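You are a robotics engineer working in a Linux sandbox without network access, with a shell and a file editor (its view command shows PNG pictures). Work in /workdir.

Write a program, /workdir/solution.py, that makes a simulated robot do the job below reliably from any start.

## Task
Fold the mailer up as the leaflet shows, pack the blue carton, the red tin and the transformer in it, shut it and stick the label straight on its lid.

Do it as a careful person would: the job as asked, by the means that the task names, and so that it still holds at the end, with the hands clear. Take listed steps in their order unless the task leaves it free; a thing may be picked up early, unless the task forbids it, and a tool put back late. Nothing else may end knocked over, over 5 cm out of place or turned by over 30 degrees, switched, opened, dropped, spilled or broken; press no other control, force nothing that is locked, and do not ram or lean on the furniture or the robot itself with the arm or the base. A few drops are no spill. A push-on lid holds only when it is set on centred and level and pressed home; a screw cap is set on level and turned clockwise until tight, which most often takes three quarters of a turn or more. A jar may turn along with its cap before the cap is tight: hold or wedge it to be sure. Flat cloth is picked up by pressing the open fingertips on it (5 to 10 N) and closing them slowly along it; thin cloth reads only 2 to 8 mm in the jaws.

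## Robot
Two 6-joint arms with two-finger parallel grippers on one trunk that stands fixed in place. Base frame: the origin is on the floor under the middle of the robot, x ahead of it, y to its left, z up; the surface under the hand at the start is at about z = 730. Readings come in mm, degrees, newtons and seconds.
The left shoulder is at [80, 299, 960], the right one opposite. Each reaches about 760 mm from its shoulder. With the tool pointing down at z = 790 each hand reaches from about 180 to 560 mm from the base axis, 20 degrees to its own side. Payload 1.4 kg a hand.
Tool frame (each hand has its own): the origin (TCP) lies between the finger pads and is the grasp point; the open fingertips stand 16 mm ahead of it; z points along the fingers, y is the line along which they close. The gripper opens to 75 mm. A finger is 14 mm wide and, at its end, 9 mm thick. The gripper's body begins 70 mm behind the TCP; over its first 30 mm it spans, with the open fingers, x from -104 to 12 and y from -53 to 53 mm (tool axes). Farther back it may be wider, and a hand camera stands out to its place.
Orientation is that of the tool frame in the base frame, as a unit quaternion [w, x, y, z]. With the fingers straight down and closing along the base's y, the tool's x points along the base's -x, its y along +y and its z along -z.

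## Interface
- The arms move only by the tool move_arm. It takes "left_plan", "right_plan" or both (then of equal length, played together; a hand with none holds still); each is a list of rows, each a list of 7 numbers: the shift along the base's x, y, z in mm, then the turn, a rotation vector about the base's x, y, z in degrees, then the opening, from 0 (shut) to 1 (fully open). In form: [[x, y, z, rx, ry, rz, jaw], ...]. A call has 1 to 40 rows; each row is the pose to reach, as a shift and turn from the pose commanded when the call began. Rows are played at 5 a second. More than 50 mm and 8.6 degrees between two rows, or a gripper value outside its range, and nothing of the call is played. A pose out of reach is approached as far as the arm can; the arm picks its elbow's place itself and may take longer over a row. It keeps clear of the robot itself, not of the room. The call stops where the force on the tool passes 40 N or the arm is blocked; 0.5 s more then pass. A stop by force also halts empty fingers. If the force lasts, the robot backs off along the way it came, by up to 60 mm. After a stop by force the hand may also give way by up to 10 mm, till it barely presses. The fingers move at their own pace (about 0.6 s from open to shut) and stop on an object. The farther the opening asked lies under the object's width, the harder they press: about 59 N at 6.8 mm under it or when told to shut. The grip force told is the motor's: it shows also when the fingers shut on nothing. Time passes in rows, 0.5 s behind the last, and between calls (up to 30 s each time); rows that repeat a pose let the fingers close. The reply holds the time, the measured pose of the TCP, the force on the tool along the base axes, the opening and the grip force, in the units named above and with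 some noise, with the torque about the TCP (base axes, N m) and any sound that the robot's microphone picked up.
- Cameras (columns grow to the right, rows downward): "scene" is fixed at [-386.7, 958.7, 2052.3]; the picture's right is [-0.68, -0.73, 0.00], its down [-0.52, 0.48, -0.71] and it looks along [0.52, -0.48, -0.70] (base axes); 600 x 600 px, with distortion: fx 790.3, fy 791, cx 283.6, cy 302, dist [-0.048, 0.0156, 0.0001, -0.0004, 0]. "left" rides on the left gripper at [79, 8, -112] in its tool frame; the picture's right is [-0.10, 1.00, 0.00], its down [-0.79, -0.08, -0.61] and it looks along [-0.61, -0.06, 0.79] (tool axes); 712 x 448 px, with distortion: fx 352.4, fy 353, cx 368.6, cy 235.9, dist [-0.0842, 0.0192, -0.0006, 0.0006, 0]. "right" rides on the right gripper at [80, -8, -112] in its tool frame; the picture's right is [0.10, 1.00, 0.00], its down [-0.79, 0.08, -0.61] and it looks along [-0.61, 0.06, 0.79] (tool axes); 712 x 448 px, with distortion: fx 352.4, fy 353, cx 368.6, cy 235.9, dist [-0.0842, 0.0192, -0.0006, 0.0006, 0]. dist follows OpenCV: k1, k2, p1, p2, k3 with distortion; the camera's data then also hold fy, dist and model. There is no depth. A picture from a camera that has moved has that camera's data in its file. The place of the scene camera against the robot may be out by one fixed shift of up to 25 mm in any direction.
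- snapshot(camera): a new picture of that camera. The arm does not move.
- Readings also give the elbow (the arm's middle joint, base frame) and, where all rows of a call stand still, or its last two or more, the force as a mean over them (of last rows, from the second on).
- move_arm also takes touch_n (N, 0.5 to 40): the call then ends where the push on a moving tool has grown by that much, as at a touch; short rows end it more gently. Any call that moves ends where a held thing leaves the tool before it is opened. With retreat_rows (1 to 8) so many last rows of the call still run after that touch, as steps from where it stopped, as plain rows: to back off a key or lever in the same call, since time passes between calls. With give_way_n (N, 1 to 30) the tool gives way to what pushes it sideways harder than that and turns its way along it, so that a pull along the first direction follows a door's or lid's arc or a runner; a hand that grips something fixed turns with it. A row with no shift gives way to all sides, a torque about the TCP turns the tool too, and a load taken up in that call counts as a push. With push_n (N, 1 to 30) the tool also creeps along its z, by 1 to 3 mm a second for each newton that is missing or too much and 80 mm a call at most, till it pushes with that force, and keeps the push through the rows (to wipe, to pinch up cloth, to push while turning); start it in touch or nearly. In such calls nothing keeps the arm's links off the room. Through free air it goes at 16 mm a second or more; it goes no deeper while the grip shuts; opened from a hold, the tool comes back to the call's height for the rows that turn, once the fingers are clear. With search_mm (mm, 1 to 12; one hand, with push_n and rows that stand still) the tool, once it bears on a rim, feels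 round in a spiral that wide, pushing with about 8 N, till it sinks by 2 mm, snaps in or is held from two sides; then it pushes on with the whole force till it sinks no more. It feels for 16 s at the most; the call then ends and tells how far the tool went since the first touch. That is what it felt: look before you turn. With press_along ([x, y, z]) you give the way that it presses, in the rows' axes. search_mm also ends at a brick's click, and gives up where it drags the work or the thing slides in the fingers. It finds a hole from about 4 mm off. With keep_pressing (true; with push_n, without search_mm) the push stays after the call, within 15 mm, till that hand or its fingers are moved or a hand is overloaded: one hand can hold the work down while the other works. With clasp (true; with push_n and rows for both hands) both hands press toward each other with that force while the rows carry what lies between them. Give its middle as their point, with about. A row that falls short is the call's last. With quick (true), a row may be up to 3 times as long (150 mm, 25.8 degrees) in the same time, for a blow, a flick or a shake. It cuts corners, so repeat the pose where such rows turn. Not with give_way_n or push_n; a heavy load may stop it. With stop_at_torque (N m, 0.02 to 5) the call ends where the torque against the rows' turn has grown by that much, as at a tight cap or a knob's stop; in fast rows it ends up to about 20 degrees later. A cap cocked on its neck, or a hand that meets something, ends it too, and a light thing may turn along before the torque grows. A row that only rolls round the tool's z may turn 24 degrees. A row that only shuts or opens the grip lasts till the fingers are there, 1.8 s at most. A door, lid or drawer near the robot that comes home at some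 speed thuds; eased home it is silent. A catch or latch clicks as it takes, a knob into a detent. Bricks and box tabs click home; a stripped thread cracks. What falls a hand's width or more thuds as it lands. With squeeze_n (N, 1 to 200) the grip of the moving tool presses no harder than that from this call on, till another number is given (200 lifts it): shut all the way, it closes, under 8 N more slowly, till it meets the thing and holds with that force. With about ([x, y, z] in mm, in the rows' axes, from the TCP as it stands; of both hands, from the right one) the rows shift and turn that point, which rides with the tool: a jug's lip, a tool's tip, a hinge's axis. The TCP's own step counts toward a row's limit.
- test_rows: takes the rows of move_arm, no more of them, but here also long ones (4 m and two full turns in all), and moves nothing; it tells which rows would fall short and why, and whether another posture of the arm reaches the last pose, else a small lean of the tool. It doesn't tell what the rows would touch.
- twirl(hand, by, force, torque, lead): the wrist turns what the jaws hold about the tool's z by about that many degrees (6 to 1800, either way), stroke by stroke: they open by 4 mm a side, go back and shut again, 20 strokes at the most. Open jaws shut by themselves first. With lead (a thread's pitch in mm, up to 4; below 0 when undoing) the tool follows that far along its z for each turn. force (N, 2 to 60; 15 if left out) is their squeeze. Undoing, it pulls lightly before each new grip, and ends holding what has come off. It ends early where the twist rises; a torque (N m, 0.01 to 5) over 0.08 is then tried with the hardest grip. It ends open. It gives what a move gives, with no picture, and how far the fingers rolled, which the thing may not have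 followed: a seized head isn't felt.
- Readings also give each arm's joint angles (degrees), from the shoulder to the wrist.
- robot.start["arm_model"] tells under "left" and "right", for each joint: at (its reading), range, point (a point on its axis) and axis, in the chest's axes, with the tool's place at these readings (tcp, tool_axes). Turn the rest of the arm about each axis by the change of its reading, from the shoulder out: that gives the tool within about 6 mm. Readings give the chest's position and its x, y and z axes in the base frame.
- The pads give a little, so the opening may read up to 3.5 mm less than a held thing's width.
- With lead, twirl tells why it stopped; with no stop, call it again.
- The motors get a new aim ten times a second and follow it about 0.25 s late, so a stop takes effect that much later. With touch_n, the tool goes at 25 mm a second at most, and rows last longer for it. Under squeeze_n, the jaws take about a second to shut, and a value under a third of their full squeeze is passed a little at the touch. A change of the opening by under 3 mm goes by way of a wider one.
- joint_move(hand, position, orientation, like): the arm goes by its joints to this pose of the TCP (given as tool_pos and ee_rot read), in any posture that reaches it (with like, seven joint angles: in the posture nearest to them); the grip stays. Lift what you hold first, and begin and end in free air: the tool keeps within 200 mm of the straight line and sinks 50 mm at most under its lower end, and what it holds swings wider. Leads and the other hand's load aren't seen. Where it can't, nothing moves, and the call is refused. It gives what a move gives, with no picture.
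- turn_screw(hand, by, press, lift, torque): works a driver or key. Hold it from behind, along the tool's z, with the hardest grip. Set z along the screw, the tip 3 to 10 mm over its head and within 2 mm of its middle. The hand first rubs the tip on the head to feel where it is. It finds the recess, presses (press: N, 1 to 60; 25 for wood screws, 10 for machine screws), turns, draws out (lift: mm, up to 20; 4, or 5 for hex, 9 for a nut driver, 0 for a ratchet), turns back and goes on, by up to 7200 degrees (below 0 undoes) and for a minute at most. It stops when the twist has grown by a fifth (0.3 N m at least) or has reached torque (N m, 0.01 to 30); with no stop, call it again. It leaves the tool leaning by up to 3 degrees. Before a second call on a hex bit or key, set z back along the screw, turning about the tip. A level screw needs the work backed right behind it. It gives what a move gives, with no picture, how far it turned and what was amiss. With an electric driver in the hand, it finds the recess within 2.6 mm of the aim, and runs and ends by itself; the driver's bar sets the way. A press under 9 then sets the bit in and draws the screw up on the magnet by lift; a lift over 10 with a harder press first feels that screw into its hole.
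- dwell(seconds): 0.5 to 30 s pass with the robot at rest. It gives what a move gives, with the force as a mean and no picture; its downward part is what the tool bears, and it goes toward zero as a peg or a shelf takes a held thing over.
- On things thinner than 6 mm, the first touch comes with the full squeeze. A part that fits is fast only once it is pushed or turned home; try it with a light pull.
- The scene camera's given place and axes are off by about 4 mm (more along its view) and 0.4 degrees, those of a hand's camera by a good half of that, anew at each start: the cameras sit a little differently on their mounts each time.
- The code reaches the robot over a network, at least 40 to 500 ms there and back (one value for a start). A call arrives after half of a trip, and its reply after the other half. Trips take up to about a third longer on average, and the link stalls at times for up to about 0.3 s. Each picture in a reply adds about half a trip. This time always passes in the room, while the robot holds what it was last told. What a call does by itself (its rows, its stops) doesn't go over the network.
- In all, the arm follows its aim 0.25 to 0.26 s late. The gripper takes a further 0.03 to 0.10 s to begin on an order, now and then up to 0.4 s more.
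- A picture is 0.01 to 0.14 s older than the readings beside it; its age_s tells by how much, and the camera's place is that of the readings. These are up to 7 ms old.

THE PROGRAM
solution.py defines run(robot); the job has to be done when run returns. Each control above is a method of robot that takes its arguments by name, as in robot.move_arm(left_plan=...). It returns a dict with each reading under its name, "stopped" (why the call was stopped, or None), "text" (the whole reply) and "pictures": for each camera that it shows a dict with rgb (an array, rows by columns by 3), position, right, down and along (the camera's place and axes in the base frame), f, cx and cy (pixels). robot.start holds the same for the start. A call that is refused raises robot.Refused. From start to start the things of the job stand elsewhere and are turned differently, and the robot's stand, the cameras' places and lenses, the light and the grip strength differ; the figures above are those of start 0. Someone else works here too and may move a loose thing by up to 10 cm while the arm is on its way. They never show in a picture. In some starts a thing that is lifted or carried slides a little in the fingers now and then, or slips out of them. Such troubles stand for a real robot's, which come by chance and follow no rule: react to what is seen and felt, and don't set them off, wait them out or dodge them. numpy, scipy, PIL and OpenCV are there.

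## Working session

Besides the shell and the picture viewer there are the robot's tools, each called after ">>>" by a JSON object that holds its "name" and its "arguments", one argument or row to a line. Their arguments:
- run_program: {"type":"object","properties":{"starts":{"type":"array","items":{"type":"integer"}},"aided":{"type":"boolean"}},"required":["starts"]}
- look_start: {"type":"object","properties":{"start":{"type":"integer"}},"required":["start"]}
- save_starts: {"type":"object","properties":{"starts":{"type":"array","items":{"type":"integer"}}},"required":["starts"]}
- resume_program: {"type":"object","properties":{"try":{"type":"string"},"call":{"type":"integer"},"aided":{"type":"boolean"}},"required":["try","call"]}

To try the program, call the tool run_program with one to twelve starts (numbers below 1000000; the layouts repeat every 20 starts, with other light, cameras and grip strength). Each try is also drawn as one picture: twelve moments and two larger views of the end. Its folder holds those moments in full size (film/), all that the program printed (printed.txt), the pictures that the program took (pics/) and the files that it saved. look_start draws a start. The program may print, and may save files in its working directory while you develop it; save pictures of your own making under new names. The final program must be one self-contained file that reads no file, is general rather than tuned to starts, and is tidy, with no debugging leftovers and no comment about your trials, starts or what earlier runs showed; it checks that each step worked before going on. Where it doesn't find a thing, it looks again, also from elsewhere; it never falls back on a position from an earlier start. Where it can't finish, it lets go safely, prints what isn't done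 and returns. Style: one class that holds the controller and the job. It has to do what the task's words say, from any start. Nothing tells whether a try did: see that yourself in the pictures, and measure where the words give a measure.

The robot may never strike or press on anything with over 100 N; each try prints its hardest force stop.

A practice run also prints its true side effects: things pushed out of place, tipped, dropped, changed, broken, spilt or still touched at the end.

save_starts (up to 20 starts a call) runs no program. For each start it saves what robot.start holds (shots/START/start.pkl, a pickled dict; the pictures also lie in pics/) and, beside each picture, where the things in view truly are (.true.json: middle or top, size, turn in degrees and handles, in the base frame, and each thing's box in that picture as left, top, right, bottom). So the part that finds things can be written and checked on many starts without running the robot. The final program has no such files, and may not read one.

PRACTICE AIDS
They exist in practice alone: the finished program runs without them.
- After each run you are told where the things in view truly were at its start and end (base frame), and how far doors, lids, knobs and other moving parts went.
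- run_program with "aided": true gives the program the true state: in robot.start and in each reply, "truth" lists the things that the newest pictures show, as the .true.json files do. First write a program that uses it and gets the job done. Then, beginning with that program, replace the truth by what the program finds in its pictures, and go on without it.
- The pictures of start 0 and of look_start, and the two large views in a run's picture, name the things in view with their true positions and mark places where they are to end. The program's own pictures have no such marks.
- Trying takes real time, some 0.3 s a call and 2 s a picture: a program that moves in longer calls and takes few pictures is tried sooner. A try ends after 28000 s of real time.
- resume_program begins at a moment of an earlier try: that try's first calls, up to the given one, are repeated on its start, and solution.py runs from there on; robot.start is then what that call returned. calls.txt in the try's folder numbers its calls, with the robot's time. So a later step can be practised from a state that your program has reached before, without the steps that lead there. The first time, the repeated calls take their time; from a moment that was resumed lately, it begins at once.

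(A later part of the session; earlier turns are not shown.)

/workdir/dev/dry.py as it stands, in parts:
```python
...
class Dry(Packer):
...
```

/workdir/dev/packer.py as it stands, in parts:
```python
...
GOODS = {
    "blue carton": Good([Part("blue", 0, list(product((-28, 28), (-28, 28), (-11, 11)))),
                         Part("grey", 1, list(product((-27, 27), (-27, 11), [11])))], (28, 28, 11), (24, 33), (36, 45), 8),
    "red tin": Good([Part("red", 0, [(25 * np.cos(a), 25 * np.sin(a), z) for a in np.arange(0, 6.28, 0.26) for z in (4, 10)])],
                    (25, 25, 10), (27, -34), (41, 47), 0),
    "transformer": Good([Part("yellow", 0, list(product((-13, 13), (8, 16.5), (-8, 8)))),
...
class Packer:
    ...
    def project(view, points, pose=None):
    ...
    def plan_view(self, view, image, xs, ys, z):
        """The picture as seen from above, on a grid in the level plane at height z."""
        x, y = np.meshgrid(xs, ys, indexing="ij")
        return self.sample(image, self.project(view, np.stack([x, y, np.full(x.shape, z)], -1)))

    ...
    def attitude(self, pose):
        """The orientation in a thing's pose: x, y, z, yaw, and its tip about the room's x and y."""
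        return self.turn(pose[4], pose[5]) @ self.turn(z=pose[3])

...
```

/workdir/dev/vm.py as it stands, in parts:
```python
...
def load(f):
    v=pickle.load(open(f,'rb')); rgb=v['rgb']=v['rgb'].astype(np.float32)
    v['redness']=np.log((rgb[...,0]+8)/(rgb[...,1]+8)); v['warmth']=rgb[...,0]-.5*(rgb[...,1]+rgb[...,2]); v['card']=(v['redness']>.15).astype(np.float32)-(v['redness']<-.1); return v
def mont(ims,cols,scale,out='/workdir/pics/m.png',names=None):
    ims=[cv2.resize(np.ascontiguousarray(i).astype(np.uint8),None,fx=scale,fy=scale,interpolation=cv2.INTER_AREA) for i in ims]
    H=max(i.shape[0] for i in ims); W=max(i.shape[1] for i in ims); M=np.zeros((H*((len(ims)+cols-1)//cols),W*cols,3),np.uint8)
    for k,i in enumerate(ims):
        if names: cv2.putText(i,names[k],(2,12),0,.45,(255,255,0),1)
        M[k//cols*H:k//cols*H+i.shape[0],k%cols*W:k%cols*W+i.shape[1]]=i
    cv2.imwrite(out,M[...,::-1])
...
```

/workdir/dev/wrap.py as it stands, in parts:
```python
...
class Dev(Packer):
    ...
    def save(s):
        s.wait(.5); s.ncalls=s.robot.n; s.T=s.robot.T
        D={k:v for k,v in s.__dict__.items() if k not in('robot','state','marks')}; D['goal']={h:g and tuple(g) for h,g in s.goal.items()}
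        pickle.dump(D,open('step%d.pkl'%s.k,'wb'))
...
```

```bash
cd /workdir; for s in 20 24 25 27 31 39; do echo $s $(stat -c '%y' runs/097_start$s/solution.py runs/097_start$s/step1.pkl runs/097_start$s/log.txt runs/097_start$s/film.png 2>/dev/null | cut -c12-19) $(ls runs/097_start$s/pics | wc -l) $(tail -2 runs/097_start$s/log.txt | head -1 | cut -c1-20); done; for s in 24 25 39; do echo "--- $s"; grep -A3 "lay_label:11" runs/097_start$s/log.txt | cut -c1-150;  grep "press_label" runs/097_start$s/log.txt | tail -5| cut -c1-150; done
```

```text
20 21:18:59 21:21:51 21:48:38 00:00:00 148 FAILED Failed('the l
24 21:19:50 21:22:22 21:48:49 00:00:00 142 DONE clock 849.6
25 21:18:19 21:20:56 21:53:40 150 DONE clock 933.6
27 21:18:16 21:21:11 21:51:09 00:00:00 164 FAILED Failed('the l
31 21:19:45 21:22:38 21:53:39 158 FAILED Failed('the l
39 21:19:54 21:22:30 21:47:45 00:00:00 138 DONE clock 830.5
--- 24
#318 lay_label:11 labe(389,145,809 y-85 t4) r e(-0,0,-3) F(1,1,2) w0.0
#319 lay_label:12 labe(387,145,806 y-85 t2) r e(-0,-0,1) F(1,-1,-1) w14.8
#320 lay_label:13 labe(386,144,800 y-85 t2) r e(1,0,4) F(2,-0,-2) w14.8
#321 lay_label:14 r e(1,3,0) F(-3,-2,-1) w74.6
#326 press_label:6 l e(3,0,-0) F(-3,2,0) w0.0
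#328 press_label:8 l e(0,-0,2) F(0,0,-2) w0.0
#330 press_label:8 l e(1,1,2) F(1,-1,-1) w26.1
#332 press_label:8 l e(0,-0,2) F(1,-0,-1) w51.8
#333 press_label:10 l e(1,2,3) F(-1,-1,-1) w51.8
--- 25
#335 lay_label:11 lid=87.4 labe(364,144,813 y-86 t2) r e(-0,0,-3) F(-0,-0,2) w0.0
#336 lay_label:12 lid=89 flap=90.2 labe(362,144,810 y-86 t3) r e(-1,-1,1) F(0,3,0) w14.4
#337 lay_label:13 M(359,163,742) y4 t0 labe(360,144,802 y-86 t0) r e(-2,0,1) F(0,1,-2) w14.5
#338 lay_label:14 r e(-0,-1,-1) F(-1,-0,-1) w74.9
#343 press_label:6 l e(2,-0,-2) F(-4,1,1) w0.2
#345 press_label:8 lid=87 flap=91.7 labe(361,144,804 y-86 t2) l e(1,1,2) F(-0,1,-1) w0.2
#347 press_label:8 lid=88.9 flap=90.3 labe(360,144,802 y-86 t0) l e(1,-0,2) F(0,-0,-1) w26.1
#349 press_label:8 lid=90.7 flap=88.8 labe(360,144,800 y-86 t2) l e(1,-0,2) F(1,0,-1) w52.1
#350 press_label:10 l e(1,1,1) F(2,-2,-2) w52.1
--- 39
#307 lay_label:11 labe(375,153,809 y-89 t5) r e(-1,-1,-2) F(1,-2,0) w0.2
#308 lay_label:12 M(373,172,742) y0 t0 labe(372,153,809 y-89 t14) r e(-1,-1,-1) F(0,-3,-1) w15.6
#309 lay_label:13 labe(371,153,800 y-89 t2) r e(-0,0,3) F(2,2,-1) w15.7
#310 lay_label:14 r e(-0,1,1) F(-2,-2,-0) w74.8
#315 press_label:6 l e(1,1,-3) F(-3,1,-0) w0.0
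#317 press_label:8 l e(-1,0,-1) F(-1,1,-0) w0.0
#319 press_label:8 l e(2,2,2) F(0,-0,-1) w26.2
#321 press_label:8 l e(1,0,2) F(-0,0,-1) w51.8
#322 press_label:10 l e(2,1,1) F(-0,1,-2) w51.8
```

```bash
cd /workdir; echo "--- 27"; sed -n '/step 7/,/lay_label:12/p' runs/097_start27/log.txt | grep -v "look l\|look r" | sed -E 's/ (blue|red |tran)\([^)]*\)//g' | cut -c1-170
```

```text
--- 27
== step 7 the lid's wings call 295 clock 706 real 1600
#296 fold_wings:20 l e(-1,-0,-1) F(-0,1,1) w44.6 r e(-0,-0,-3) F(-1,0,1) w45.0
#297 fold_wings:21 M(364,63,742) y1 t0 lid=3 wL=-0.2 l e(1,-0,-1) F(-1,0,2) w2.1 r e(1,-0,-2) F(-3,-1,-1) w1.8
#298 fold_wings:23 M(365,63,743) y1 t1 wL=83 wR=83.1 l e(0,-0,-0) F(-1,2,-2) w2.1 r e(-0,-1,-1) F(-1,-2,-1) w1.8
#299 fold_wings:24 M(365,63,742) y1 t0 wL=43.5 wR=43.6 l e(-0,-1,1) F(-0,-0,-2) w22.6 r e(-1,-0,-1) F(3,3,-0) w22.8
#300 fold_wings:25 lid=1.4 wL=52.1 wR=48 l e(2,-0,-1) F(4,2,0) w42.4 r e(1,1,-2) F(0,-1,1) w41.7
#301 fold_wings:26 M(364,64,742) y2 t0 lid=2.8 wL=120 wR=112 l e(2,4,-3) F(-0,3,1) w42.4 r e(0,-3,-3) F(-2,-3,2) w41.7
#302 fold_wings:27 M(363,66,742) y1 t0 flap=1.3 wL=158 wR=154 l e(1,1,-2) F(-3,2,-0) w17.6 r e(1,0,-1) F(-4,-3,-1) w17.4
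#303 fold_wings:28
#304 fold_wings:29 wL=89.4 wR=87.1 l e(0,-0,0) F(-2,-1,-0) w69.9 r e(-0,1,1) F(3,0,-0) w69.7
#305 locate:3 l e(-1,1,-0) F(2,2,-1) w74.9 r e(-1,-1,0) F(3,0,1) w74.8
  located [353.5  67.5   0.7] err [-0.3 -0.3 -0.4] n 364 lid -0 flap 0
  support 0.71 against {'left wing': 45}
  support 0.76 against {'right wing': 45}
== step 8 the tuck flap call 308 clock 734 real 1659
#309 crease_flap:11 lid=0 r e(1,1,-0) F(2,1,2) w44.6
#310 crease_flap:12 flap=2.9 r e(1,0,0) F(-0,-0,0) w1.8
#311 crease_flap:14 M(364,66,742) y1 t0 flap=75.9 r e(1,-0,5) F(-0,-1,3) w1.8
#312 crease_flap:15 lid=7 flap=67.7 r e(2,3,10) F(0,0,5) w60.0
#313 crease_flap:16 lid=5.2 flap=64.2 r e(-7,0,-12) F(-1,-2,6) w60.2
#314 crease_flap:20 r e(-7,1,-11) F(-1,-0,9) w60.2
#315 crease_flap:20 r e(-6,0,-10) F(-1,-1,8) w60.2
#316 crease_flap:20 r e(-7,1,-10) F(-1,-1,7) w60.3
#317 crease_flap:20 r e(-6,0,-9) F(-0,1,8) w60.3
#318 crease_flap:20 r e(-6,1,-9) F(-0,-1,9) w60.3
#319 crease_flap:20 r e(-6,1,-8) F(-1,0,11) w60.7
#320 crease_flap:20 flap=66.7 r e(-5,1,-8) F(0,-1,10) w60.7
#321 crease_flap:21
#322 crease_flap:22 lid=1.1 flap=36.4 r e(-1,-0,-0) F(1,1,-2) w59.5
#323 locate:3 l e(-1,1,-0) F(-2,-0,-1) w74.9 r e(-0,-0,-1) F(-2,-0,-1) w74.7
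  located [355.9  69.1   1.1] err [1.1 1.2 0. ] n 313 lid 1 flap 68
== step 9 shutting the lid call 326 clock 764 real 1710
#327 shut_lid:20 lid=-0.6 r e(2,-0,-2) F(0,-0,-0) w63.5
#328 shut_lid:21 lid=-4.8 flap=34.7 r e(-1,4,7) F(1,-0,1) w63.6
#329 shut_lid:23 M(348,66,742) y4 t0 lid=-1.6 flap=5.4 r e(-1,2,8) F(0,-1,0) w35.1
#330 shut_lid:24 M(341,70,742) y0 t0 B=91.3 lid=37.2 flap=19.9 r e(-7,1,-6) F(-2,-5,8) w32.5
#331 shut_lid:25 M(343,74,742) y-2 t0 lid=50.6 flap=21.6 r e(-5,-2,-9) F(-2,-3,8) w32.5
#332 shut_lid:26 M(342,76,742) y-2 t0 lid=46.9 flap=-12.4 r e(-14,-3,-10) F(1,-2,6) w58.1
#333 shut_lid:29 lid=62.8 flap=-47.9 wR=88.2 r e(-13,-5,-12) F(-0,-2,11) w62.2
#334 shut_lid:30
#335 shut_lid:31 M(339,75,742) y-3 t0 lid=36.1 flap=-14.3 wR=87.2 r e(-3,0,1) F(0,1,-3) w61.5
#336 locate:3 tL=90.5 l e(-0,0,-0) F(0,-1,0) w74.9 r e(-0,-0,-0) F(-2,-1,-1) w74.5
  located [330.8  78.1  -3.3] err [ 1.   1.2 -0.4] n 366 front 85
  support 0.18 against {'lid': 80}
== step 10 the label call 339 clock 793 real 1763
#340 see_label:2 r e(-0,-1,-0) F(-3,-1,0) w74.5
  fit labe [ 170.3 -273.3   75. ] [-0.1  0.   0. ] q 0.99 err [ 0.2 -3.6  0. ] -0
#342 take_label:11 r e(1,1,-0) F(-1,1,3) w30.3
#343 take_label:12 r e(0,1,-1) F(-2,-0,-0) w30.3
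#344 take_label:12 r e(0,0,-0) F(-0,-1,1) w30.3
#345 take_label:13 labe(495,-203,823 y-90 t0) r e(-2,0,-5) F(-2,1,3) w0.0
#346 take_label:14 labe(457,-204,881 y-90 t37) r e(-1,-1,-1) F(2,1,-2) w0.0
#347 label_in_hand:3 M(338,79,742) y-5 t0 lid=48.9 flap=-6.1 labe(342,59,874 y-90 t47) r e(-1,1,-2) F(-2,-0,1) w0.0
#348 label_in_hand:4 l e(0,1,-1) F(-2,2,-2) w0.0
  fit labe [  6.  -21.  127.7] [-0.2  0.  44.4] q 0.85 err [ 2.8 -4.1 -5.3] -0
#350 label_in_hand:8 l e(-0,-1,-2) F(-0,0,1) w0.0
#351 lay_label:9 M(361,82,742) y-3 t0 lid=61.9 labe(351,60,850 y-93 t41) r e(1,3,-2) F(-3,-3,3) w0.0
#352 lay_label:9 M(363,83,742) y-3 t0 lid=63.4 labe(352,62,848 y-93 t39) r e(1,3,-2) F(-2,-3,2) w0.0
#353 lay_label:11 M(366,83,742) y-3 t0 lid=87.2 flap=-5.1 labe(344,63,815 y-94 t3) r e(-2,0,-4) F(1,-2,3) w0.0
#354 lay_label:12 labe(341,64,813 y-94 t12) r e(-2,0,-2) F(0,2,-0) w15.1
```

```bash
cd /workdir; f(){ grep -v "look l\|look r" runs/097_start$1/log.txt | sed -n "$2" | cut -c1-${3:-160}; }; echo "--- 21"; f 21 '/step 6/,$p' | tail -12; echo "--- 22"; f 22 '/step 6/,$p' | tail -22;  echo "--- 33"; f 33 '/step 6/,$p' | head -36
```

```text
--- 21
#214 find_good:7 l e(1,-0,1) F(2,-1,0) w75.0
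  fit blue [24.8 33.5 13.6] [90.2  0.   0. ] q 0.66 err [ 1.7 -0.6 -0.4] 0
  grasp h52 p47 r5 #13
#216 pick:14 l e(1,2,1) F(0,-0,1) w67.1
  fit red  [ 48.6 335.4  10. ] [5. 0. 0.] q 0.96 err [-2.  -0.9  0. ] 12
  grasp h50 p47 r6 #13
#218 pick:20 l e(2,1,2) F(2,0,-1) w67.1
#219 pick:21 l e(0,0,-0) F(0,-1,2) w67.1
   ! #220 stopped in row 6 (left hand): the force on the tool passed its limit at 57 N (the readings are from after the stop)
#220 pick:23 l e(0,0,0) F(1,-5,-0) w71.4
FAILED Failed('stopped in row 6 (left hand): the force on the tool passed its limit at 57 N (the readings are from after the stop); the commanded pose is now th
real 1236 s
--- 22
  fit tran [233.2 119.8   2.9] [ 57.4 -18.8 -39.3] q -0.40 err [-8.6  9.2 -8.1] -4
#263 find_good:7 l e(-1,1,4) F(4,-0,0) w75.0
#265 find_good:7 l e(2,-1,2) F(-0,-0,-1) w75.0
  fit tran [246.3 108.4  11. ] [62.  0.  0.] q 0.67 err [ 5.2 -1.3  0. ] 1
  grasp h-28 p20 r9 #1
#267 pick:14 l e(2,-1,5) F(5,-1,-1) w60.9
  fit tran [263.3 100.   11. ] [63.  0.  0.] q -0.06 err [22.6 -8.6  0. ] 2
  fit tran [250.4 117.3  11.2] [ 74.9 -10.6 -20.8] q 0.00 err [8.7 7.8 0.2] 14
#269 find_good:7 M(349,56,742) y4 t0 l e(-3,-0,-2) F(-5,0,-1) w75.1
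#271 find_good:7 l e(3,3,5) F(-0,1,-1) w75.1
#273 find_good:7 l e(5,1,4) F(7,-2,2) w75.1
  fit tran [197.3 122.7  11. ] [240.5   0.    0. ] q 0.24 err [-44.7   9.8   0. ] -0
  fit tran [203.6 122.3  -2. ] [63.6  7.2 -5.9] q 0.46 err [-38.4   9.7 -13. ] 3
  grasp h-26 p8 roll r1 #55
#275 pick:14 l e(2,1,-0) F(-7,1,0) w60.9
  fit tran [229.9 121.7  11. ] [57.8  0.   0. ] q -0.70 err [-12.   10.8   0. ] -3
  fit tran [243.5 113.6  -6.7] [ 64.4 -10.6 -37.2] q -0.42 err [  2.    3.7 -17.7] 3
#277 find_good:7 l e(0,1,0) F(-4,2,-1) w74.9
#279 find_good:7 l e(3,-0,1) F(5,-2,-0) w74.9
  fit tran [246.4 108.9  11. ] [242.   0.   0.] q 0.67 err [ 5.2 -0.8  0. ] 1
FAILED Failed('the transformer could not be packed') check:868 < pack:1432 < pack_goods:1443 < work:1664 < main:1675 < run:1668
real 1791 s
--- 33
== step 6 packing the goods call 177 clock 467 real 981
#178 pack_goods:1 r e(-0,1,-2) F(-2,-0,-2) w74.9
  travel #1 r14
#179 pack_goods:3 l e(0,1,1) F(-3,-1,-0) w74.7
#181 find_good:7 l e(-1,0,0) F(-3,-1,-0) w74.7
  fit tran [ 83.  350.1  11. ] [-8.3  0.   0. ] q 0.59 err [2.8 1.1 0. ] -0
#183 find_good:7 l e(-0,0,-1) F(-4,0,-1) w74.7
  fit red  [142.3 232.6  10. ] [14.1  0.   0. ] q 0.91 err [1.1 0.8 0. ] 42
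#185 find_good:7 l e(-0,-1,-0) F(-2,0,1) w74.7
  fit blue [306.4 298.3   7.4] [185.2  -0.   12.5] q 0.65 err [ 4.9  1.2 -0.6] -1
  grasp h5 p42 r5 #1
#187 pick:14 l e(-5,-0,-4) F(-7,-1,-0) w74.7
  fit blue [345.6 300.7  25.9] [184.1  -0.8  12.2] q 0.81 err [43.9  4.9 17.9] -2
#189 find_good:7 l e(5,-0,6) F(7,1,-1) w74.7
#191 find_good:7 l e(0,1,-1) F(-5,-0,-2) w74.7
#193 find_good:7 l e(1,-0,2) F(6,1,-1) w74.7
  fit blue [307.2 299.4   8.5] [185.9   0.   12. ] q 0.66 err [5.6 2.3 0.5] -0
  grasp h5 p42 r7 #1
#195 pick:14 l e(-4,-0,-6) F(-7,-1,1) w74.7
  fit blue [339.8 299.1  19.1] [183.6  -1.9  15.8] q 0.80 err [38.3  3.1 11.1] -2
#197 find_good:7 l e(3,0,0) F(6,2,-0) w74.7
#199 find_good:7 l e(2,0,2) F(3,0,-0) w74.7
#201 find_good:7 l e(-2,-1,-1) F(-6,-1,-0) w74.7
  fit blue [306.9 296.2   7. ] [184.7   0.   12.3] q 0.66 err [ 5.5 -1.  -1. ] -1
  grasp h4 p42 r6 #1
#203 pick:14 l e(-2,-1,-2) F(-7,-1,-1) w74.7
  fit blue [344.8 299.   21.9] [183.4  -1.9  15.3] q 0.81 err [43.2  3.1 13.9] -3
#205 find_good:7 l e(5,0,6) F(7,2,-0) w74.7
#207 find_good:7 l e(0,1,2) F(-4,-1,-1) w74.7
#209 find_good:7 l e(-0,-0,-1) F(4,-1,1) w74.7
  fit blue [299.9 299.4   5.2] [186.4   0.2  13.1] q 0.63 err [-1.7  2.  -2.8] 0
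  grasp h6 p42 r5 #1
#211 pick:14 l e(-2,1,-1) F(-6,-0,0) w74.7
  fit blue [316.5 299.8  13.1] [186.5   1.8  10.9] q 0.75 err [14.9  3.   5.1] 1
#213 find_good:7 l e(0,-1,0) F(2,0,1) w74.7
  fit blue [305.4 299.3   6.7] [185.1   0.1  12.3] q 0.65 err [ 3.8  2.1 -1.3] -1
```

```bash
cd /workdir; f(){ grep -v "look l\|look r" runs/097_start$1/log.txt | sed -n "$2" | cut -c1-${3:-160}; }; echo "--- 23"; f 23 '/step 6/,$p' | tail -22; echo "--- 38"; f 38 '/step 6/,$p' | tail -20;  echo "--- 36"; f 36 '/step 2/,$p' | head -40
```

```text
--- 23
#250 find_good:7 l e(-1,0,-0) F(-5,-0,-1) w75.2
#252 find_good:7 l e(-0,1,-1) F(-6,1,-1) w75.2
#254 find_good:7 l e(-0,-1,-0) F(2,0,0) w75.2
#256 find_good:7 l e(2,0,2) F(-3,0,-1) w75.2
#258 find_good:7 l e(-2,-0,-1) F(2,-1,-0) w75.2
#260 find_good:7 l e(-1,1,-0) F(-4,3,1) w75.2
#262 find_good:7 l e(-1,0,-1) F(-0,-0,1) w75.2
  peek #17 r-44
  travel #5 r7
#264 find_good:7 l e(1,1,1) F(0,-2,-1) w75.2
  travel #5 r7
#266 find_good:7 l e(-0,-1,-2) F(-1,1,1) w75.2
  peek #17 r-44
  travel #5 r7
#268 find_good:7 l e(1,1,1) F(1,-2,1) w75.2
#270 find_good:7 l e(-0,-0,-1) F(-4,-1,-1) w75.2
#272 find_good:7 l e(1,-0,-1) F(-5,0,-1) w75.2
#274 find_good:7 l e(-1,-1,0) F(4,-0,-0) w75.2
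#276 find_good:7 l e(-1,-1,-2) F(-7,-0,-1) w75.2
#278 find_good:7 l e(-0,-1,1) F(1,1,0) w75.2
FAILED Failed('the transformer was not found') find_good:1345 < pack:1431 < pack_goods:1443 < work:1664 < main:1675 < run:1668
real 1563 s
--- 38
#276 find_good:7 l e(-2,-0,-1) F(2,0,0) w74.8
#278 find_good:7 l e(-2,0,-2) F(-6,-0,-0) w74.8
#280 find_good:7 l e(-2,-1,0) F(2,-1,-2) w74.8
#282 find_good:7 l e(-1,0,-0) F(2,-2,0) w74.8
#284 find_good:7 l e(-1,-0,-1) F(-3,2,0) w74.8
  peek #17 r-46
  travel #5 r6
#286 find_good:7 l e(-0,2,1) F(-0,-2,0) w74.8
  travel #5 r6
#288 find_good:7 l e(-0,-1,-1) F(-0,-0,1) w74.8
  peek #17 r-47
  travel #5 r6
#290 find_good:7 l e(0,1,0) F(1,-3,1) w74.8
#292 find_good:7 l e(-1,-0,-1) F(-6,0,-0) w74.8
#294 find_good:7 l e(1,1,-2) F(-4,1,-0) w74.8
#296 find_good:7 l e(-0,-1,1) F(1,-0,-1) w74.8
#298 find_good:7 l e(-2,-0,-2) F(-7,-0,1) w74.8
#300 find_good:7 l e(-2,-1,0) F(1,-0,-1) w74.8
FAILED Failed('the transformer was not found') find_good:1345 < pack:1431 < pack_goods:1443 < work:1664 < main:1675 < run:1668
real 1763 s
--- 36
== step 2 the back wall call 81 clock 174 real 343
#83 raise_back:2 blue(481,242,752 y97 t0) l e(-5,-3,-6) F(2,8,11) w59.8
#84 raise_back:4 M(337,51,743) y0 t0 F=88.4 B=80.6 l e(1,-0,0) F(3,1,-1) w1.9
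#85 raise_back:7 M(337,51,743) y-1 t0 F=85.6 r e(-0,-1,0) F(-2,-0,-2) w0.0
#86 raise_back:9 M(335,50,744) y-1 t1 B=120 eBL=1.4 l e(2,1,-1) F(-0,-1,2) w1.9
#87 raise_back:11 M(335,50,742) y-1 t0 B=135 eBL=-0 tL=0.9 l e(0,0,-1) F(4,0,7) w13.0
#88 raise_back:12
#89 raise_back:13 M(328,49,742) y2 t0 B=76.3 eBL=-1.1 l e(-1,0,-1) F(-3,0,2) w29.6
#90 locate:3 eBR=-1 l e(-1,-1,0) F(2,-0,0) w74.5 r e(0,2,1) F(2,1,1) w75.0
  located [327.   48.2   2. ] err [0.3 1.1 0.6] n 303 front 86 back 75 lid 2
== step 3 the right ears call 93 clock 222 real 444
#94 hold_down:8 l e(3,-2,-0) F(-0,2,27) w0.0
#95 fold_ear:15 r e(0,0,1) F(1,-0,-0) w69.8
#96 fold_ear:17 M(333,52,742) y6 t0 B=77.2 eBR=27.4 r e(-5,-2,-5) F(0,-2,2) w0.3
#97 fold_ear:21 r e(1,0,2) F(-1,1,-2) w0.3
#98 secure_ear:5 r e(2,-1,2) F(-0,-1,-1) w74.5
  support -0.25 against {'right back ear': 5}
#100 fold_ear:15 r e(-1,1,0) F(3,-2,2) w69.6
#101 fold_ear:17 r e(-6,-2,-4) F(0,-0,0) w0.0
#102 fold_ear:21 r e(-1,1,4) F(-0,0,-2) w0.0
#103 secure_ear:5 r e(0,-1,-0) F(-1,-0,-2) w75.1
  support -0.27 against {'right back ear': 5}
#105 fold_ear:15 r e(-2,2,-0) F(2,-1,1) w69.9
#106 fold_ear:17 eBR=28.5 r e(-6,-1,-5) F(-0,-2,0) w0.0
#107 fold_ear:21 r e(-1,0,2) F(1,1,-2) w0.0
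#108 secure_ear:5 r e(-1,-0,1) F(-2,-1,-1) w74.4
  support -0.20 against {'right back ear': 5}
FAILED Failed('the right back ear did not stay in') secure_ear:1052 < fold_right_ears:1187 < work:1664 < main:1675 < run:1668
real 558 s
```

```bash
cd /workdir; cat dev/vm.py; ls runs/097_start21/pics | tail -6; ls runs/097_start21/film; ls runs/097_start33/views | sed -n '20,40p' | tr '\n' ' '; python3 - <<'E'
import sys,glob; sys.path.insert(0,'dev')
import vm,cv2,numpy as np
from PIL import Image
P=sorted(glob.glob('runs/097_start21/pics/*.png'))[-3:]
ims=[np.array(Image.open(p).convert('RGB').resize((712,448) if 'scene' not in p else (448,448))) for p in P]
ims=[np.pad(i,((0,0),(0,712-i.shape[1]),(0,0))) for i in ims]
ims+=[vm.load(f)['rgb'] for f in ('runs/097_start33/views/188_left.pkl','runs/097_start22/views/268_left.pkl','runs/097_start23/views/251_left.pkl')]
vm.mont(ims,2,1)
E
```

```text
import sys,pickle,numpy as np,cv2
def load(f):
    v=pickle.load(open(f,'rb')); rgb=v['rgb']=v['rgb'].astype(np.float32)
    v['redness']=np.log((rgb[...,0]+8)/(rgb[...,1]+8)); v['warmth']=rgb[...,0]-.5*(rgb[...,1]+rgb[...,2]); v['card']=(v['redness']>.15).astype(np.float32)-(v['redness']<-.1); return v
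def mont(ims,cols,scale,out='/workdir/pics/m.png',names=None):
    ims=[cv2.resize(np.ascontiguousarray(i).astype(np.uint8),None,fx=scale,fy=scale,interpolation=cv2.INTER_AREA) for i in ims]
    H=max(i.shape[0] for i in ims); W=max(i.shape[1] for i in ims); M=np.zeros((H*((len(ims)+cols-1)//cols),W*cols,3),np.uint8)
    for k,i in enumerate(ims):
        if names: cv2.putText(i,names[k],(2,12),0,.45,(255,255,0),1)
        M[k//cols*H:k//cols*H+i.shape[0],k%cols*W:k%cols*W+i.shape[1]]=i
    cv2.imwrite(out,M[...,::-1])
if __name__=='__main__':
    fs=sys.argv[3:]; mont([load(f)['rgb'] for f in fs],int(sys.argv[1]),float(sys.argv[2]),names=[f.split('/')[-3][4:]+' '+f.split('/')[-1][:-4] for f in fs])
262_scene.json
262_scene.png
263_left.json
263_left.png
264_right.json
264_right.png
00_0s.png
01_24s.png
02_50s.png
03_78s.png
04_108s.png
05_139s.png
06_178s.png
07_233s.png
08_291s.png
09_374s.png
10_487s.png
11_565s.png
186_left.pkl 188_left.pkl 190_left.pkl 192_left.pkl 194_left.pkl 196_left.pkl 198_left.pkl 200_left.pkl 202_left.pkl 204_left.pkl 206_left.pkl 208_left.pkl 210_left.pkl 212_left.pkl 214_left.pkl 216_left.pkl 218_left.pkl 220_left.pkl 222_left.pkl 224_left.pkl 226_left.pkl 
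```

View /workdir/pics/m.png

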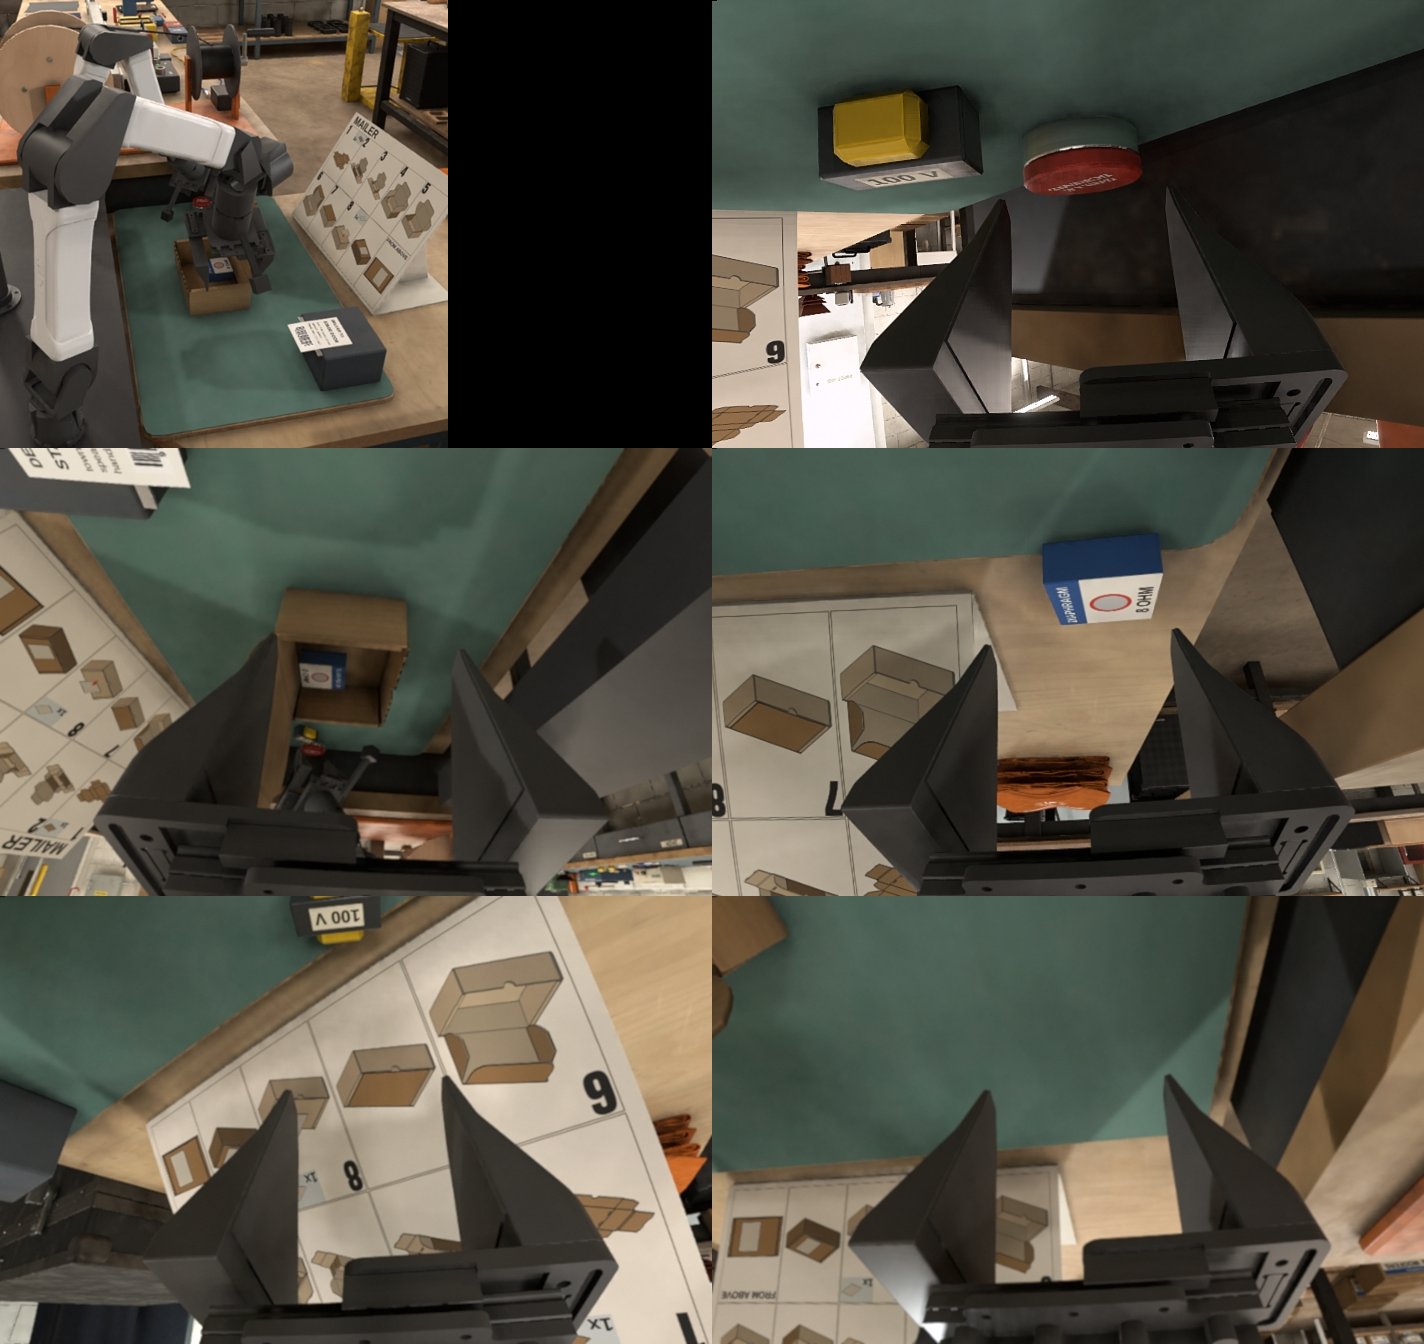

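```bash
cd /workdir; sed -n 1,60p dev/plan.py; grep -n "^ *21[89]\|^ *22[01]" runs/097_start21/calls.txt | cut -c1-900; python3 - <<'E'
from PIL import Image
im=Image.open('/workdir/runs/097_start21/pics/262_scene.png').crop((130,130,400,330)).resize((1080,800),Image.LANCZOS); im.save('/workdir/pics/m.png')
E
```

```text
"""vectorised clearance planner. everything in the mailer frame (z above the board)."""
import numpy as np,cv2
from scipy.spatial.transform import Rotation as Ro
np.set_printoptions(precision=1,suppress=True,linewidth=170)
def T(x=0.,y=0.,z=0.): return Ro.from_rotvec([x,y,z],degrees=True).as_matrix()
DOWN=np.diag([-1.,1,-1]); c=lambda a:np.cos(np.radians(a)); s=lambda a:np.sin(np.radians(a))
U=lambda v:v/np.linalg.norm(v,axis=-1,keepdims=True)
LAY=[(316,52),(322,166),(378,175),(425,60)]
def ori(lean,toward,yaw):
    """top of the tool leans by `lean` toward compass direction `toward` (0=+x, 90=+y); yaw about own axis"""
    return T(-lean*s(toward),lean*c(toward),0)@T(z=yaw)@DOWN
def tool_spheres(jaw):
    S=[];L=[]
    for sg in(-1,1):
        y=sg*37.5*jaw
        for z,x0,th in((12.2,-7,7.5),(5,-13,8),(-3,-21,10),(-13,-31,13),(-25,-43,16),(-38,-55,19),(-52,-85,23)):
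            r=th/2
            for x in np.linspace(x0+r,7-r,int((7-x0)/th)+1): S.append((x,y+sg*r,z,r)); L.append(('tip' if z>0 else 'fin')+'-+'[sg>0])
    for x in np.linspace(-91,-1,6):
        for y in np.linspace(-40,40,5): S.append((x,y,-80,15)); L.append('body')
    for x in(-99,7):
        for y in(-48,48):
            for z in(-75,-95): S.append((x,y,z,6)); L.append('body')
    for z in(-110,-130,-151,-171): S.append((-44,0,z,33)); L.append('wrist')
    S+= [(88,0,-127,19),(60,0,-115,8),(35,0,-105,8),(10,0,-100,10)]; L+=['cam']*4
    return np.array(S),L
def arm(hand,M,pos,R,jaw):
    """pos (N,3) TCP in the mailer frame, R (N,3,3). returns spheres (N,K,4), labels, joint margin (N), joints"""
    base=np.array([60-M[0],(300 if hand=='left' else -300)-M[1],219.])
    W=pos+R@np.array([-44,0,-166.]); t=R[:,:,2]
    r=W-base; r[:,2]=0; r=U(r); n=np.cross([0,0,1.],r); Z=np.array([0,0,1.])
    l=U(t-np.sum(t*n,1,keepdims=True)*n); u=np.cross(l,n)
    j6=90+np.degrees(np.arcsin(np.clip(np.sum(t*n,1),-1,1)))
    J5=W-74*l; Sh=base+20*r; d=J5-Sh; a=np.sum(d*r,1); b=d[:,2]; D=np.hypot(a,b)
    ce=(D**2-264**2-252.2**2)/(2*264*252.2); el=np.arccos(np.clip(ce,-1,1))
    j2=np.arctan2(a,b)-np.arctan2(252.2*np.sin(el),264+252.2*np.cos(el))
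    E=Sh+264*(np.sin(j2)[:,None]*r+np.cos(j2)[:,None]*Z)
    j5=(np.degrees(np.arctan2(np.sum(l*r,1),l[:,2])-j2-el)-13.76+180)%360-180
    j7=np.degrees(np.arctan2(np.sum(np.cross(-R[:,:,0],u)*t,1),np.sum(-R[:,:,0]*u,1)))
    j4=np.degrees(el)+13.76
    marg=np.min([88-abs(j5),88-abs(j6-90),118-abs(j7),j4-35,175-j4],0)
    S,L=tool_spheres(jaw); out=[np.concatenate([pos[:,None]+np.einsum('nij,kj->nki',R,S[:,:3]),np.broadcast_to(S[None,:,3:],(len(pos),len(S),1))],2)]; L=list(L)
    def add(a,b,rad,k,name):
        w=np.linspace(0,1,k)[None,:,None]; P=a[:,None]*(1-w)+b[:,None]*w
        out.append(np.concatenate([P,np.full(P.shape[:2]+(1,),rad)],2)); L.extend([name]*k)
    add(W+45*u,W+80*u,31,3,'motor'); add(W+60*u,J5+10*u,28,3,'link4'); add(J5-12*n,J5+12*n,34,2,'j5'); add(J5,E,30,8,'fore')
    return np.concatenate(out,1),np.array(L),marg,np.stack([np.degrees(j2),j4,j5,j6,j7],1)
def boxd(S,lo,hi):
    q=np.maximum(np.array(lo)-S[...,:3],S[...,:3]-np.array(hi))
    return np.linalg.norm(np.maximum(q,0),axis=-1)+np.minimum(q.max(-1),0)-S[...,3]
def rect(x0,x1,y0,y1): return [(x0,y0),(x1,y0),(x1,y1),(x0,y1)]
PAN={'floor':(None,None,None,rect(-59,59,-93,93)),'F':('floor',(-59,0),(0,1,0),rect(-117.5,-59,-90,90)),'B':('floor',(59,0),(0,-1,0),rect(59,117.5,-90,90)),
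 'lid':('B',(117.5,0),(0,-1,0),rect(117.5,232,-82,82)),'flap':('lid',(232,0),(0,-1,0),[(232,-78),(270,-78),(284,-62),(284,62),(270,78),(232,78)])}
for k,g in(('L',1),('R',-1)):
    m=lambda P,sx=1:[(sx*x,g*y) for x,y in P]; ear=[(62,90),(115.5,90),(113.5,120),(99.5,146),(62,146)]
    PAN['eF'+k]=('F',(0,90*g),(g,0,0),m(ear,-1)); PAN['eB'+k]=('B',(0,90*g),(g,0,0),m(ear))
    PAN['w'+k]=('lid',(0,82*g),(g,0,0),m([(119,82),(226,82),(208,132),(168,132),(137,113),(122,94)]))
    PAN['o'+k]=('floor',(0,93*g),(g,0,0),m(rect(-60.5,60.5,93,151.5))); PAN['t'+k]=('o'+k,(0,151.5*g),(g,0,0),m(rect(-57,57,151.5,158.5))); PAN['i'+k]=('t'+k,(0,158.5*g),(g,0,0),m(rect(-55,55,158.5,216)))
def frames(A):
    F={}
218:218 559.6 s move_arm
219:219 560.9 s move_arm
220:220 563.4 s move_arm
221:221 563.7 s snapshot
```

View /workdir/pics/m.png

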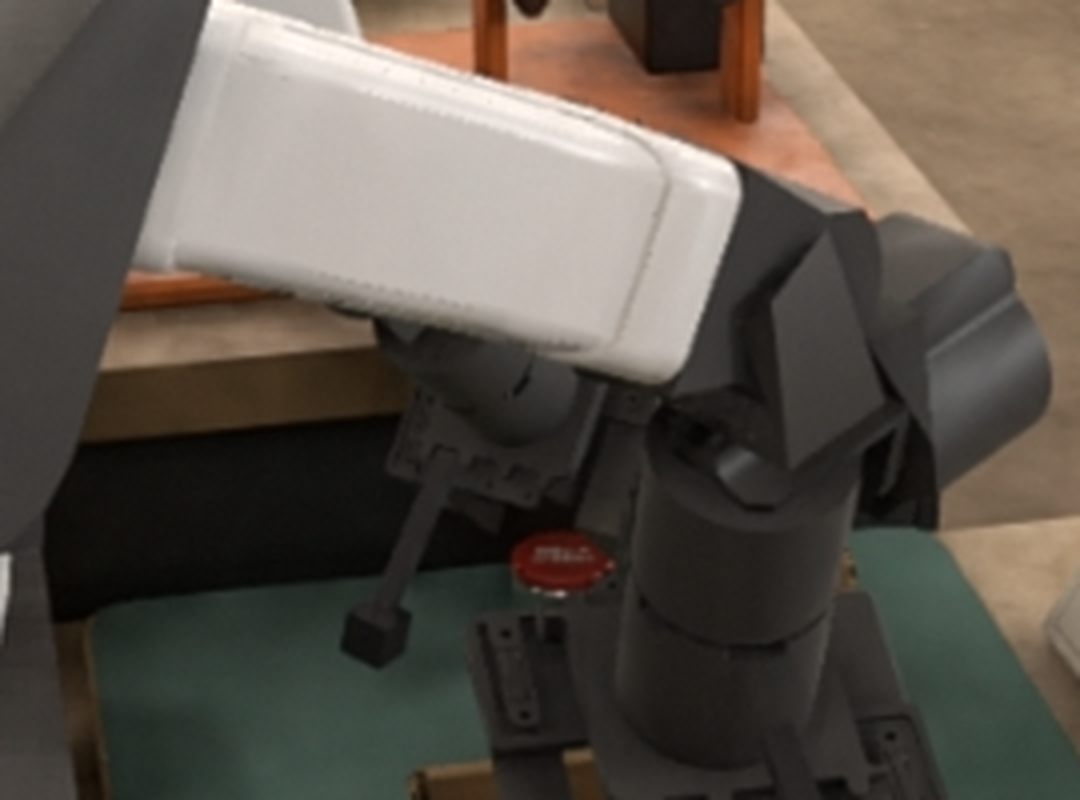

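```bash
cd /workdir; cat > /tmp/t8.py <<'E'
import sys,glob,pickle; sys.path.insert(0,'/workdir/dev')
from dry import *
import vm,cv2
d=Dry(9); ims=[]; names=[]
for n in (20,21,22,23,24,25,27,31,33,38,39):
    for f in sorted(glob.glob('/workdir/runs/097_start%d/views/*left.pkl'%n)):
        v=vm.load(f)
        if v['caller'].startswith('pack_goods'): break
    h=v['home']; xs=np.arange(60,260,1.)+h[0]; ys=np.arange(300,460,1.)+h[1]
    r=d.plan_view(v,v['redness'],xs,ys,741+86); w=d.plan_view(v,v['warmth'],xs,ys,741+86)
    prof=np.median(r,0); i=np.argmax(np.convolve(prof>.16,np.ones(12),'valid')==12)
    print(n,'mailer y %.0f'%(h[1]-v['offs'][1]),'yaw %.1f'%h[2],'edge rel %.0f'%(ys[i]-h[1]),'abs %.0f'%(ys[i]-v['offs'][1]),'cam',(v['pos']-[*h[:2],741]).astype(int),np.round(prof[i-20:i+25:5]*100).astype(int))
    ims.append(d.plan_view(v,v['rgb'],xs,ys,741+86)[::-1,::-1]); names.append(str(n))
vm.mont(ims,6,1.4,names=names)
E
python3 /tmp/t8.py
```

```text
20 mailer y 174 yaw -0.7 edge rel 376 abs 550 cam [-12 265 301] [ 7  6  5  3 19 25 25 25 25]
21 mailer y 124 yaw -0.4 edge rel 375 abs 499 cam [-14 261 297] [ 2  0  0  1 17 25 25 24 25]
22 mailer y 65 yaw -0.3 edge rel 384 abs 449 cam [-13 266 297] [ 5  4  4  3 18 23 23 23 23]
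23 mailer y 54 yaw 1.1 edge rel 396 abs 450 cam [-24 272 303] [ 4  2  3  3 16 25 25 25 25]
24 mailer y 165 yaw -0.6 edge rel 383 abs 548 cam [-13 267 298] [ 5  5  4  2 17 24 24 24 25]
25 mailer y 165 yaw 0.1 edge rel 384 abs 549 cam [-16 268 299] [ 2  0 -1 -2 18 25 25 24 24]
27 mailer y 71 yaw 0.1 edge rel 379 abs 450 cam [-20 269 300] [-2  0 -3 -3 21 24 24 24 24]
31 mailer y 52 yaw 0.3 edge rel 343 abs 395 cam [-16 270 298] [-20   0  -1 -20  18  17  18  14   5]
33 mailer y 115 yaw -0.2 edge rel 386 abs 501 cam [-14 265 298] [ 0  0  0  0 18 24 24 24 24]
38 mailer y 63 yaw 0.5 edge rel 386 abs 449 cam [-17 268 302] [ 2  0  1  0 20 24 24 24 24]
39 mailer y 172 yaw 0.2 edge rel 379 abs 551 cam [-18 268 301] [ 5  6  5  4 20 24 23 23 23]
```

View /workdir/pics/m.png

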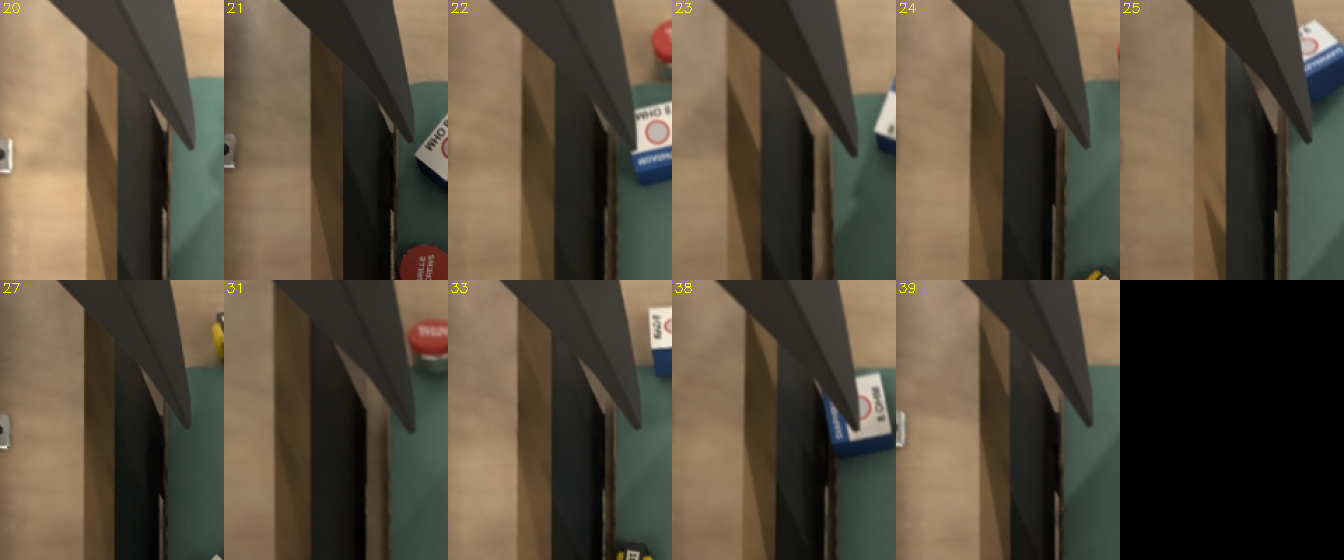

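```bash
cd /workdir; cat > /tmp/t9.py <<'E'
import sys,glob,pickle; sys.path.insert(0,'/workdir/dev')
from dry import *
import vm,cv2
d=Dry(9); ims=[]; names=[]
for n,k,name in ((33,186,'blue carton'),(33,188,'blue carton'),(33,212,'blue carton'),(22,274,'transformer')):
    v=vm.load('/workdir/runs/097_start%d/views/%d_left.pkl'%(n,k)); t=v['T'][name]
    pose=np.r_[np.array(t['centre'])+[*v['offs'][:2],0],t['yaw'],0,t['tilt']]; im=np.ascontiguousarray(v['rgb'].astype(np.uint8))
    for p in GOODS[name].parts:
        u=d.project(v,p.corners@d.attitude(pose).T+pose[:3]); cv2.polylines(im,[cv2.convexHull(u.astype(np.int32))],True,(255,0,255),1)
    print(n,k,np.degrees(v['q']),v['pos'],v['rot'][:,2]); ims.append(im[:260])
vm.mont(ims,2,1)
E
python3 /tmp/t9.py; python3 - <<'E'
import json,glob
for f in sorted(glob.glob('/workdir/runs/097_start33/pics/*left.json'))[-26:-16]:
    j=json.load(open(f)); print(f[-14:],{k:j[k] for k in j if k in('position','age_s','along')})
E
```

```text
33 186 [-12.1  47.1  67.4  39.2  86.9 -15.7] [450.3 420.3 923.1] [ 0.9 -0.1 -0.5]
33 188 [-8.9 70.9 26.3 49.8 90.6 -9. ] [532.5 401.  901.2] [ 0.9  0.  -0.4]
33 212 [-8.7 67.8 33.3 47.2 92.  -8. ] [524.4 396.7 897.3] [ 0.9  0.  -0.4]
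22 274 [13.8 64.6 30.8 83.2 91.9 12.3] [437.7 185.9 971.2] [ 0.7 -0.1 -0.7]
/219_left.json {'position': [355.2, 385.4, 1037.8], 'along': [0.7299, -0.0819, -0.6786], 'age_s': 0.033}
/221_left.json {'position': [318.9, 405.2, 970.2], 'along': [0.6796, 0.2873, -0.675], 'age_s': 0.034}
/223_left.json {'position': [373.4, 358.9, 971.8], 'along': [0.733, -0.0787, -0.6758], 'age_s': 0.025}
/225_left.json {'position': [456.9, 423.9, 923.3], 'along': [0.8921, -0.0806, -0.4446], 'age_s': 0.025}
/228_left.json {'position': [537.8, 402.9, 901.9], 'along': [0.9398, -0.0012, -0.3416], 'age_s': 0.024}
/230_left.json {'position': [473.9, 427.5, 915.5], 'along': [0.8862, -0.0812, -0.4563], 'age_s': 0.03}
/232_left.json {'position': [436.9, 418.4, 1005.8], 'along': [0.7299, -0.0816, -0.6786], 'age_s': 0.025}
/234_left.json {'position': [460.3, 420.7, 922.0], 'along': [0.8879, -0.0856, -0.4521], 'age_s': 0.029}
/236_left.json {'position': [536.7, 401.1, 900.9], 'along': [0.9391, 0.0143, -0.3434], 'age_s': 0.036}
/238_left.json {'position': [474.6, 427.3, 918.2], 'along': [0.8889, -0.0765, -0.4516], 'age_s': 0.026}
```

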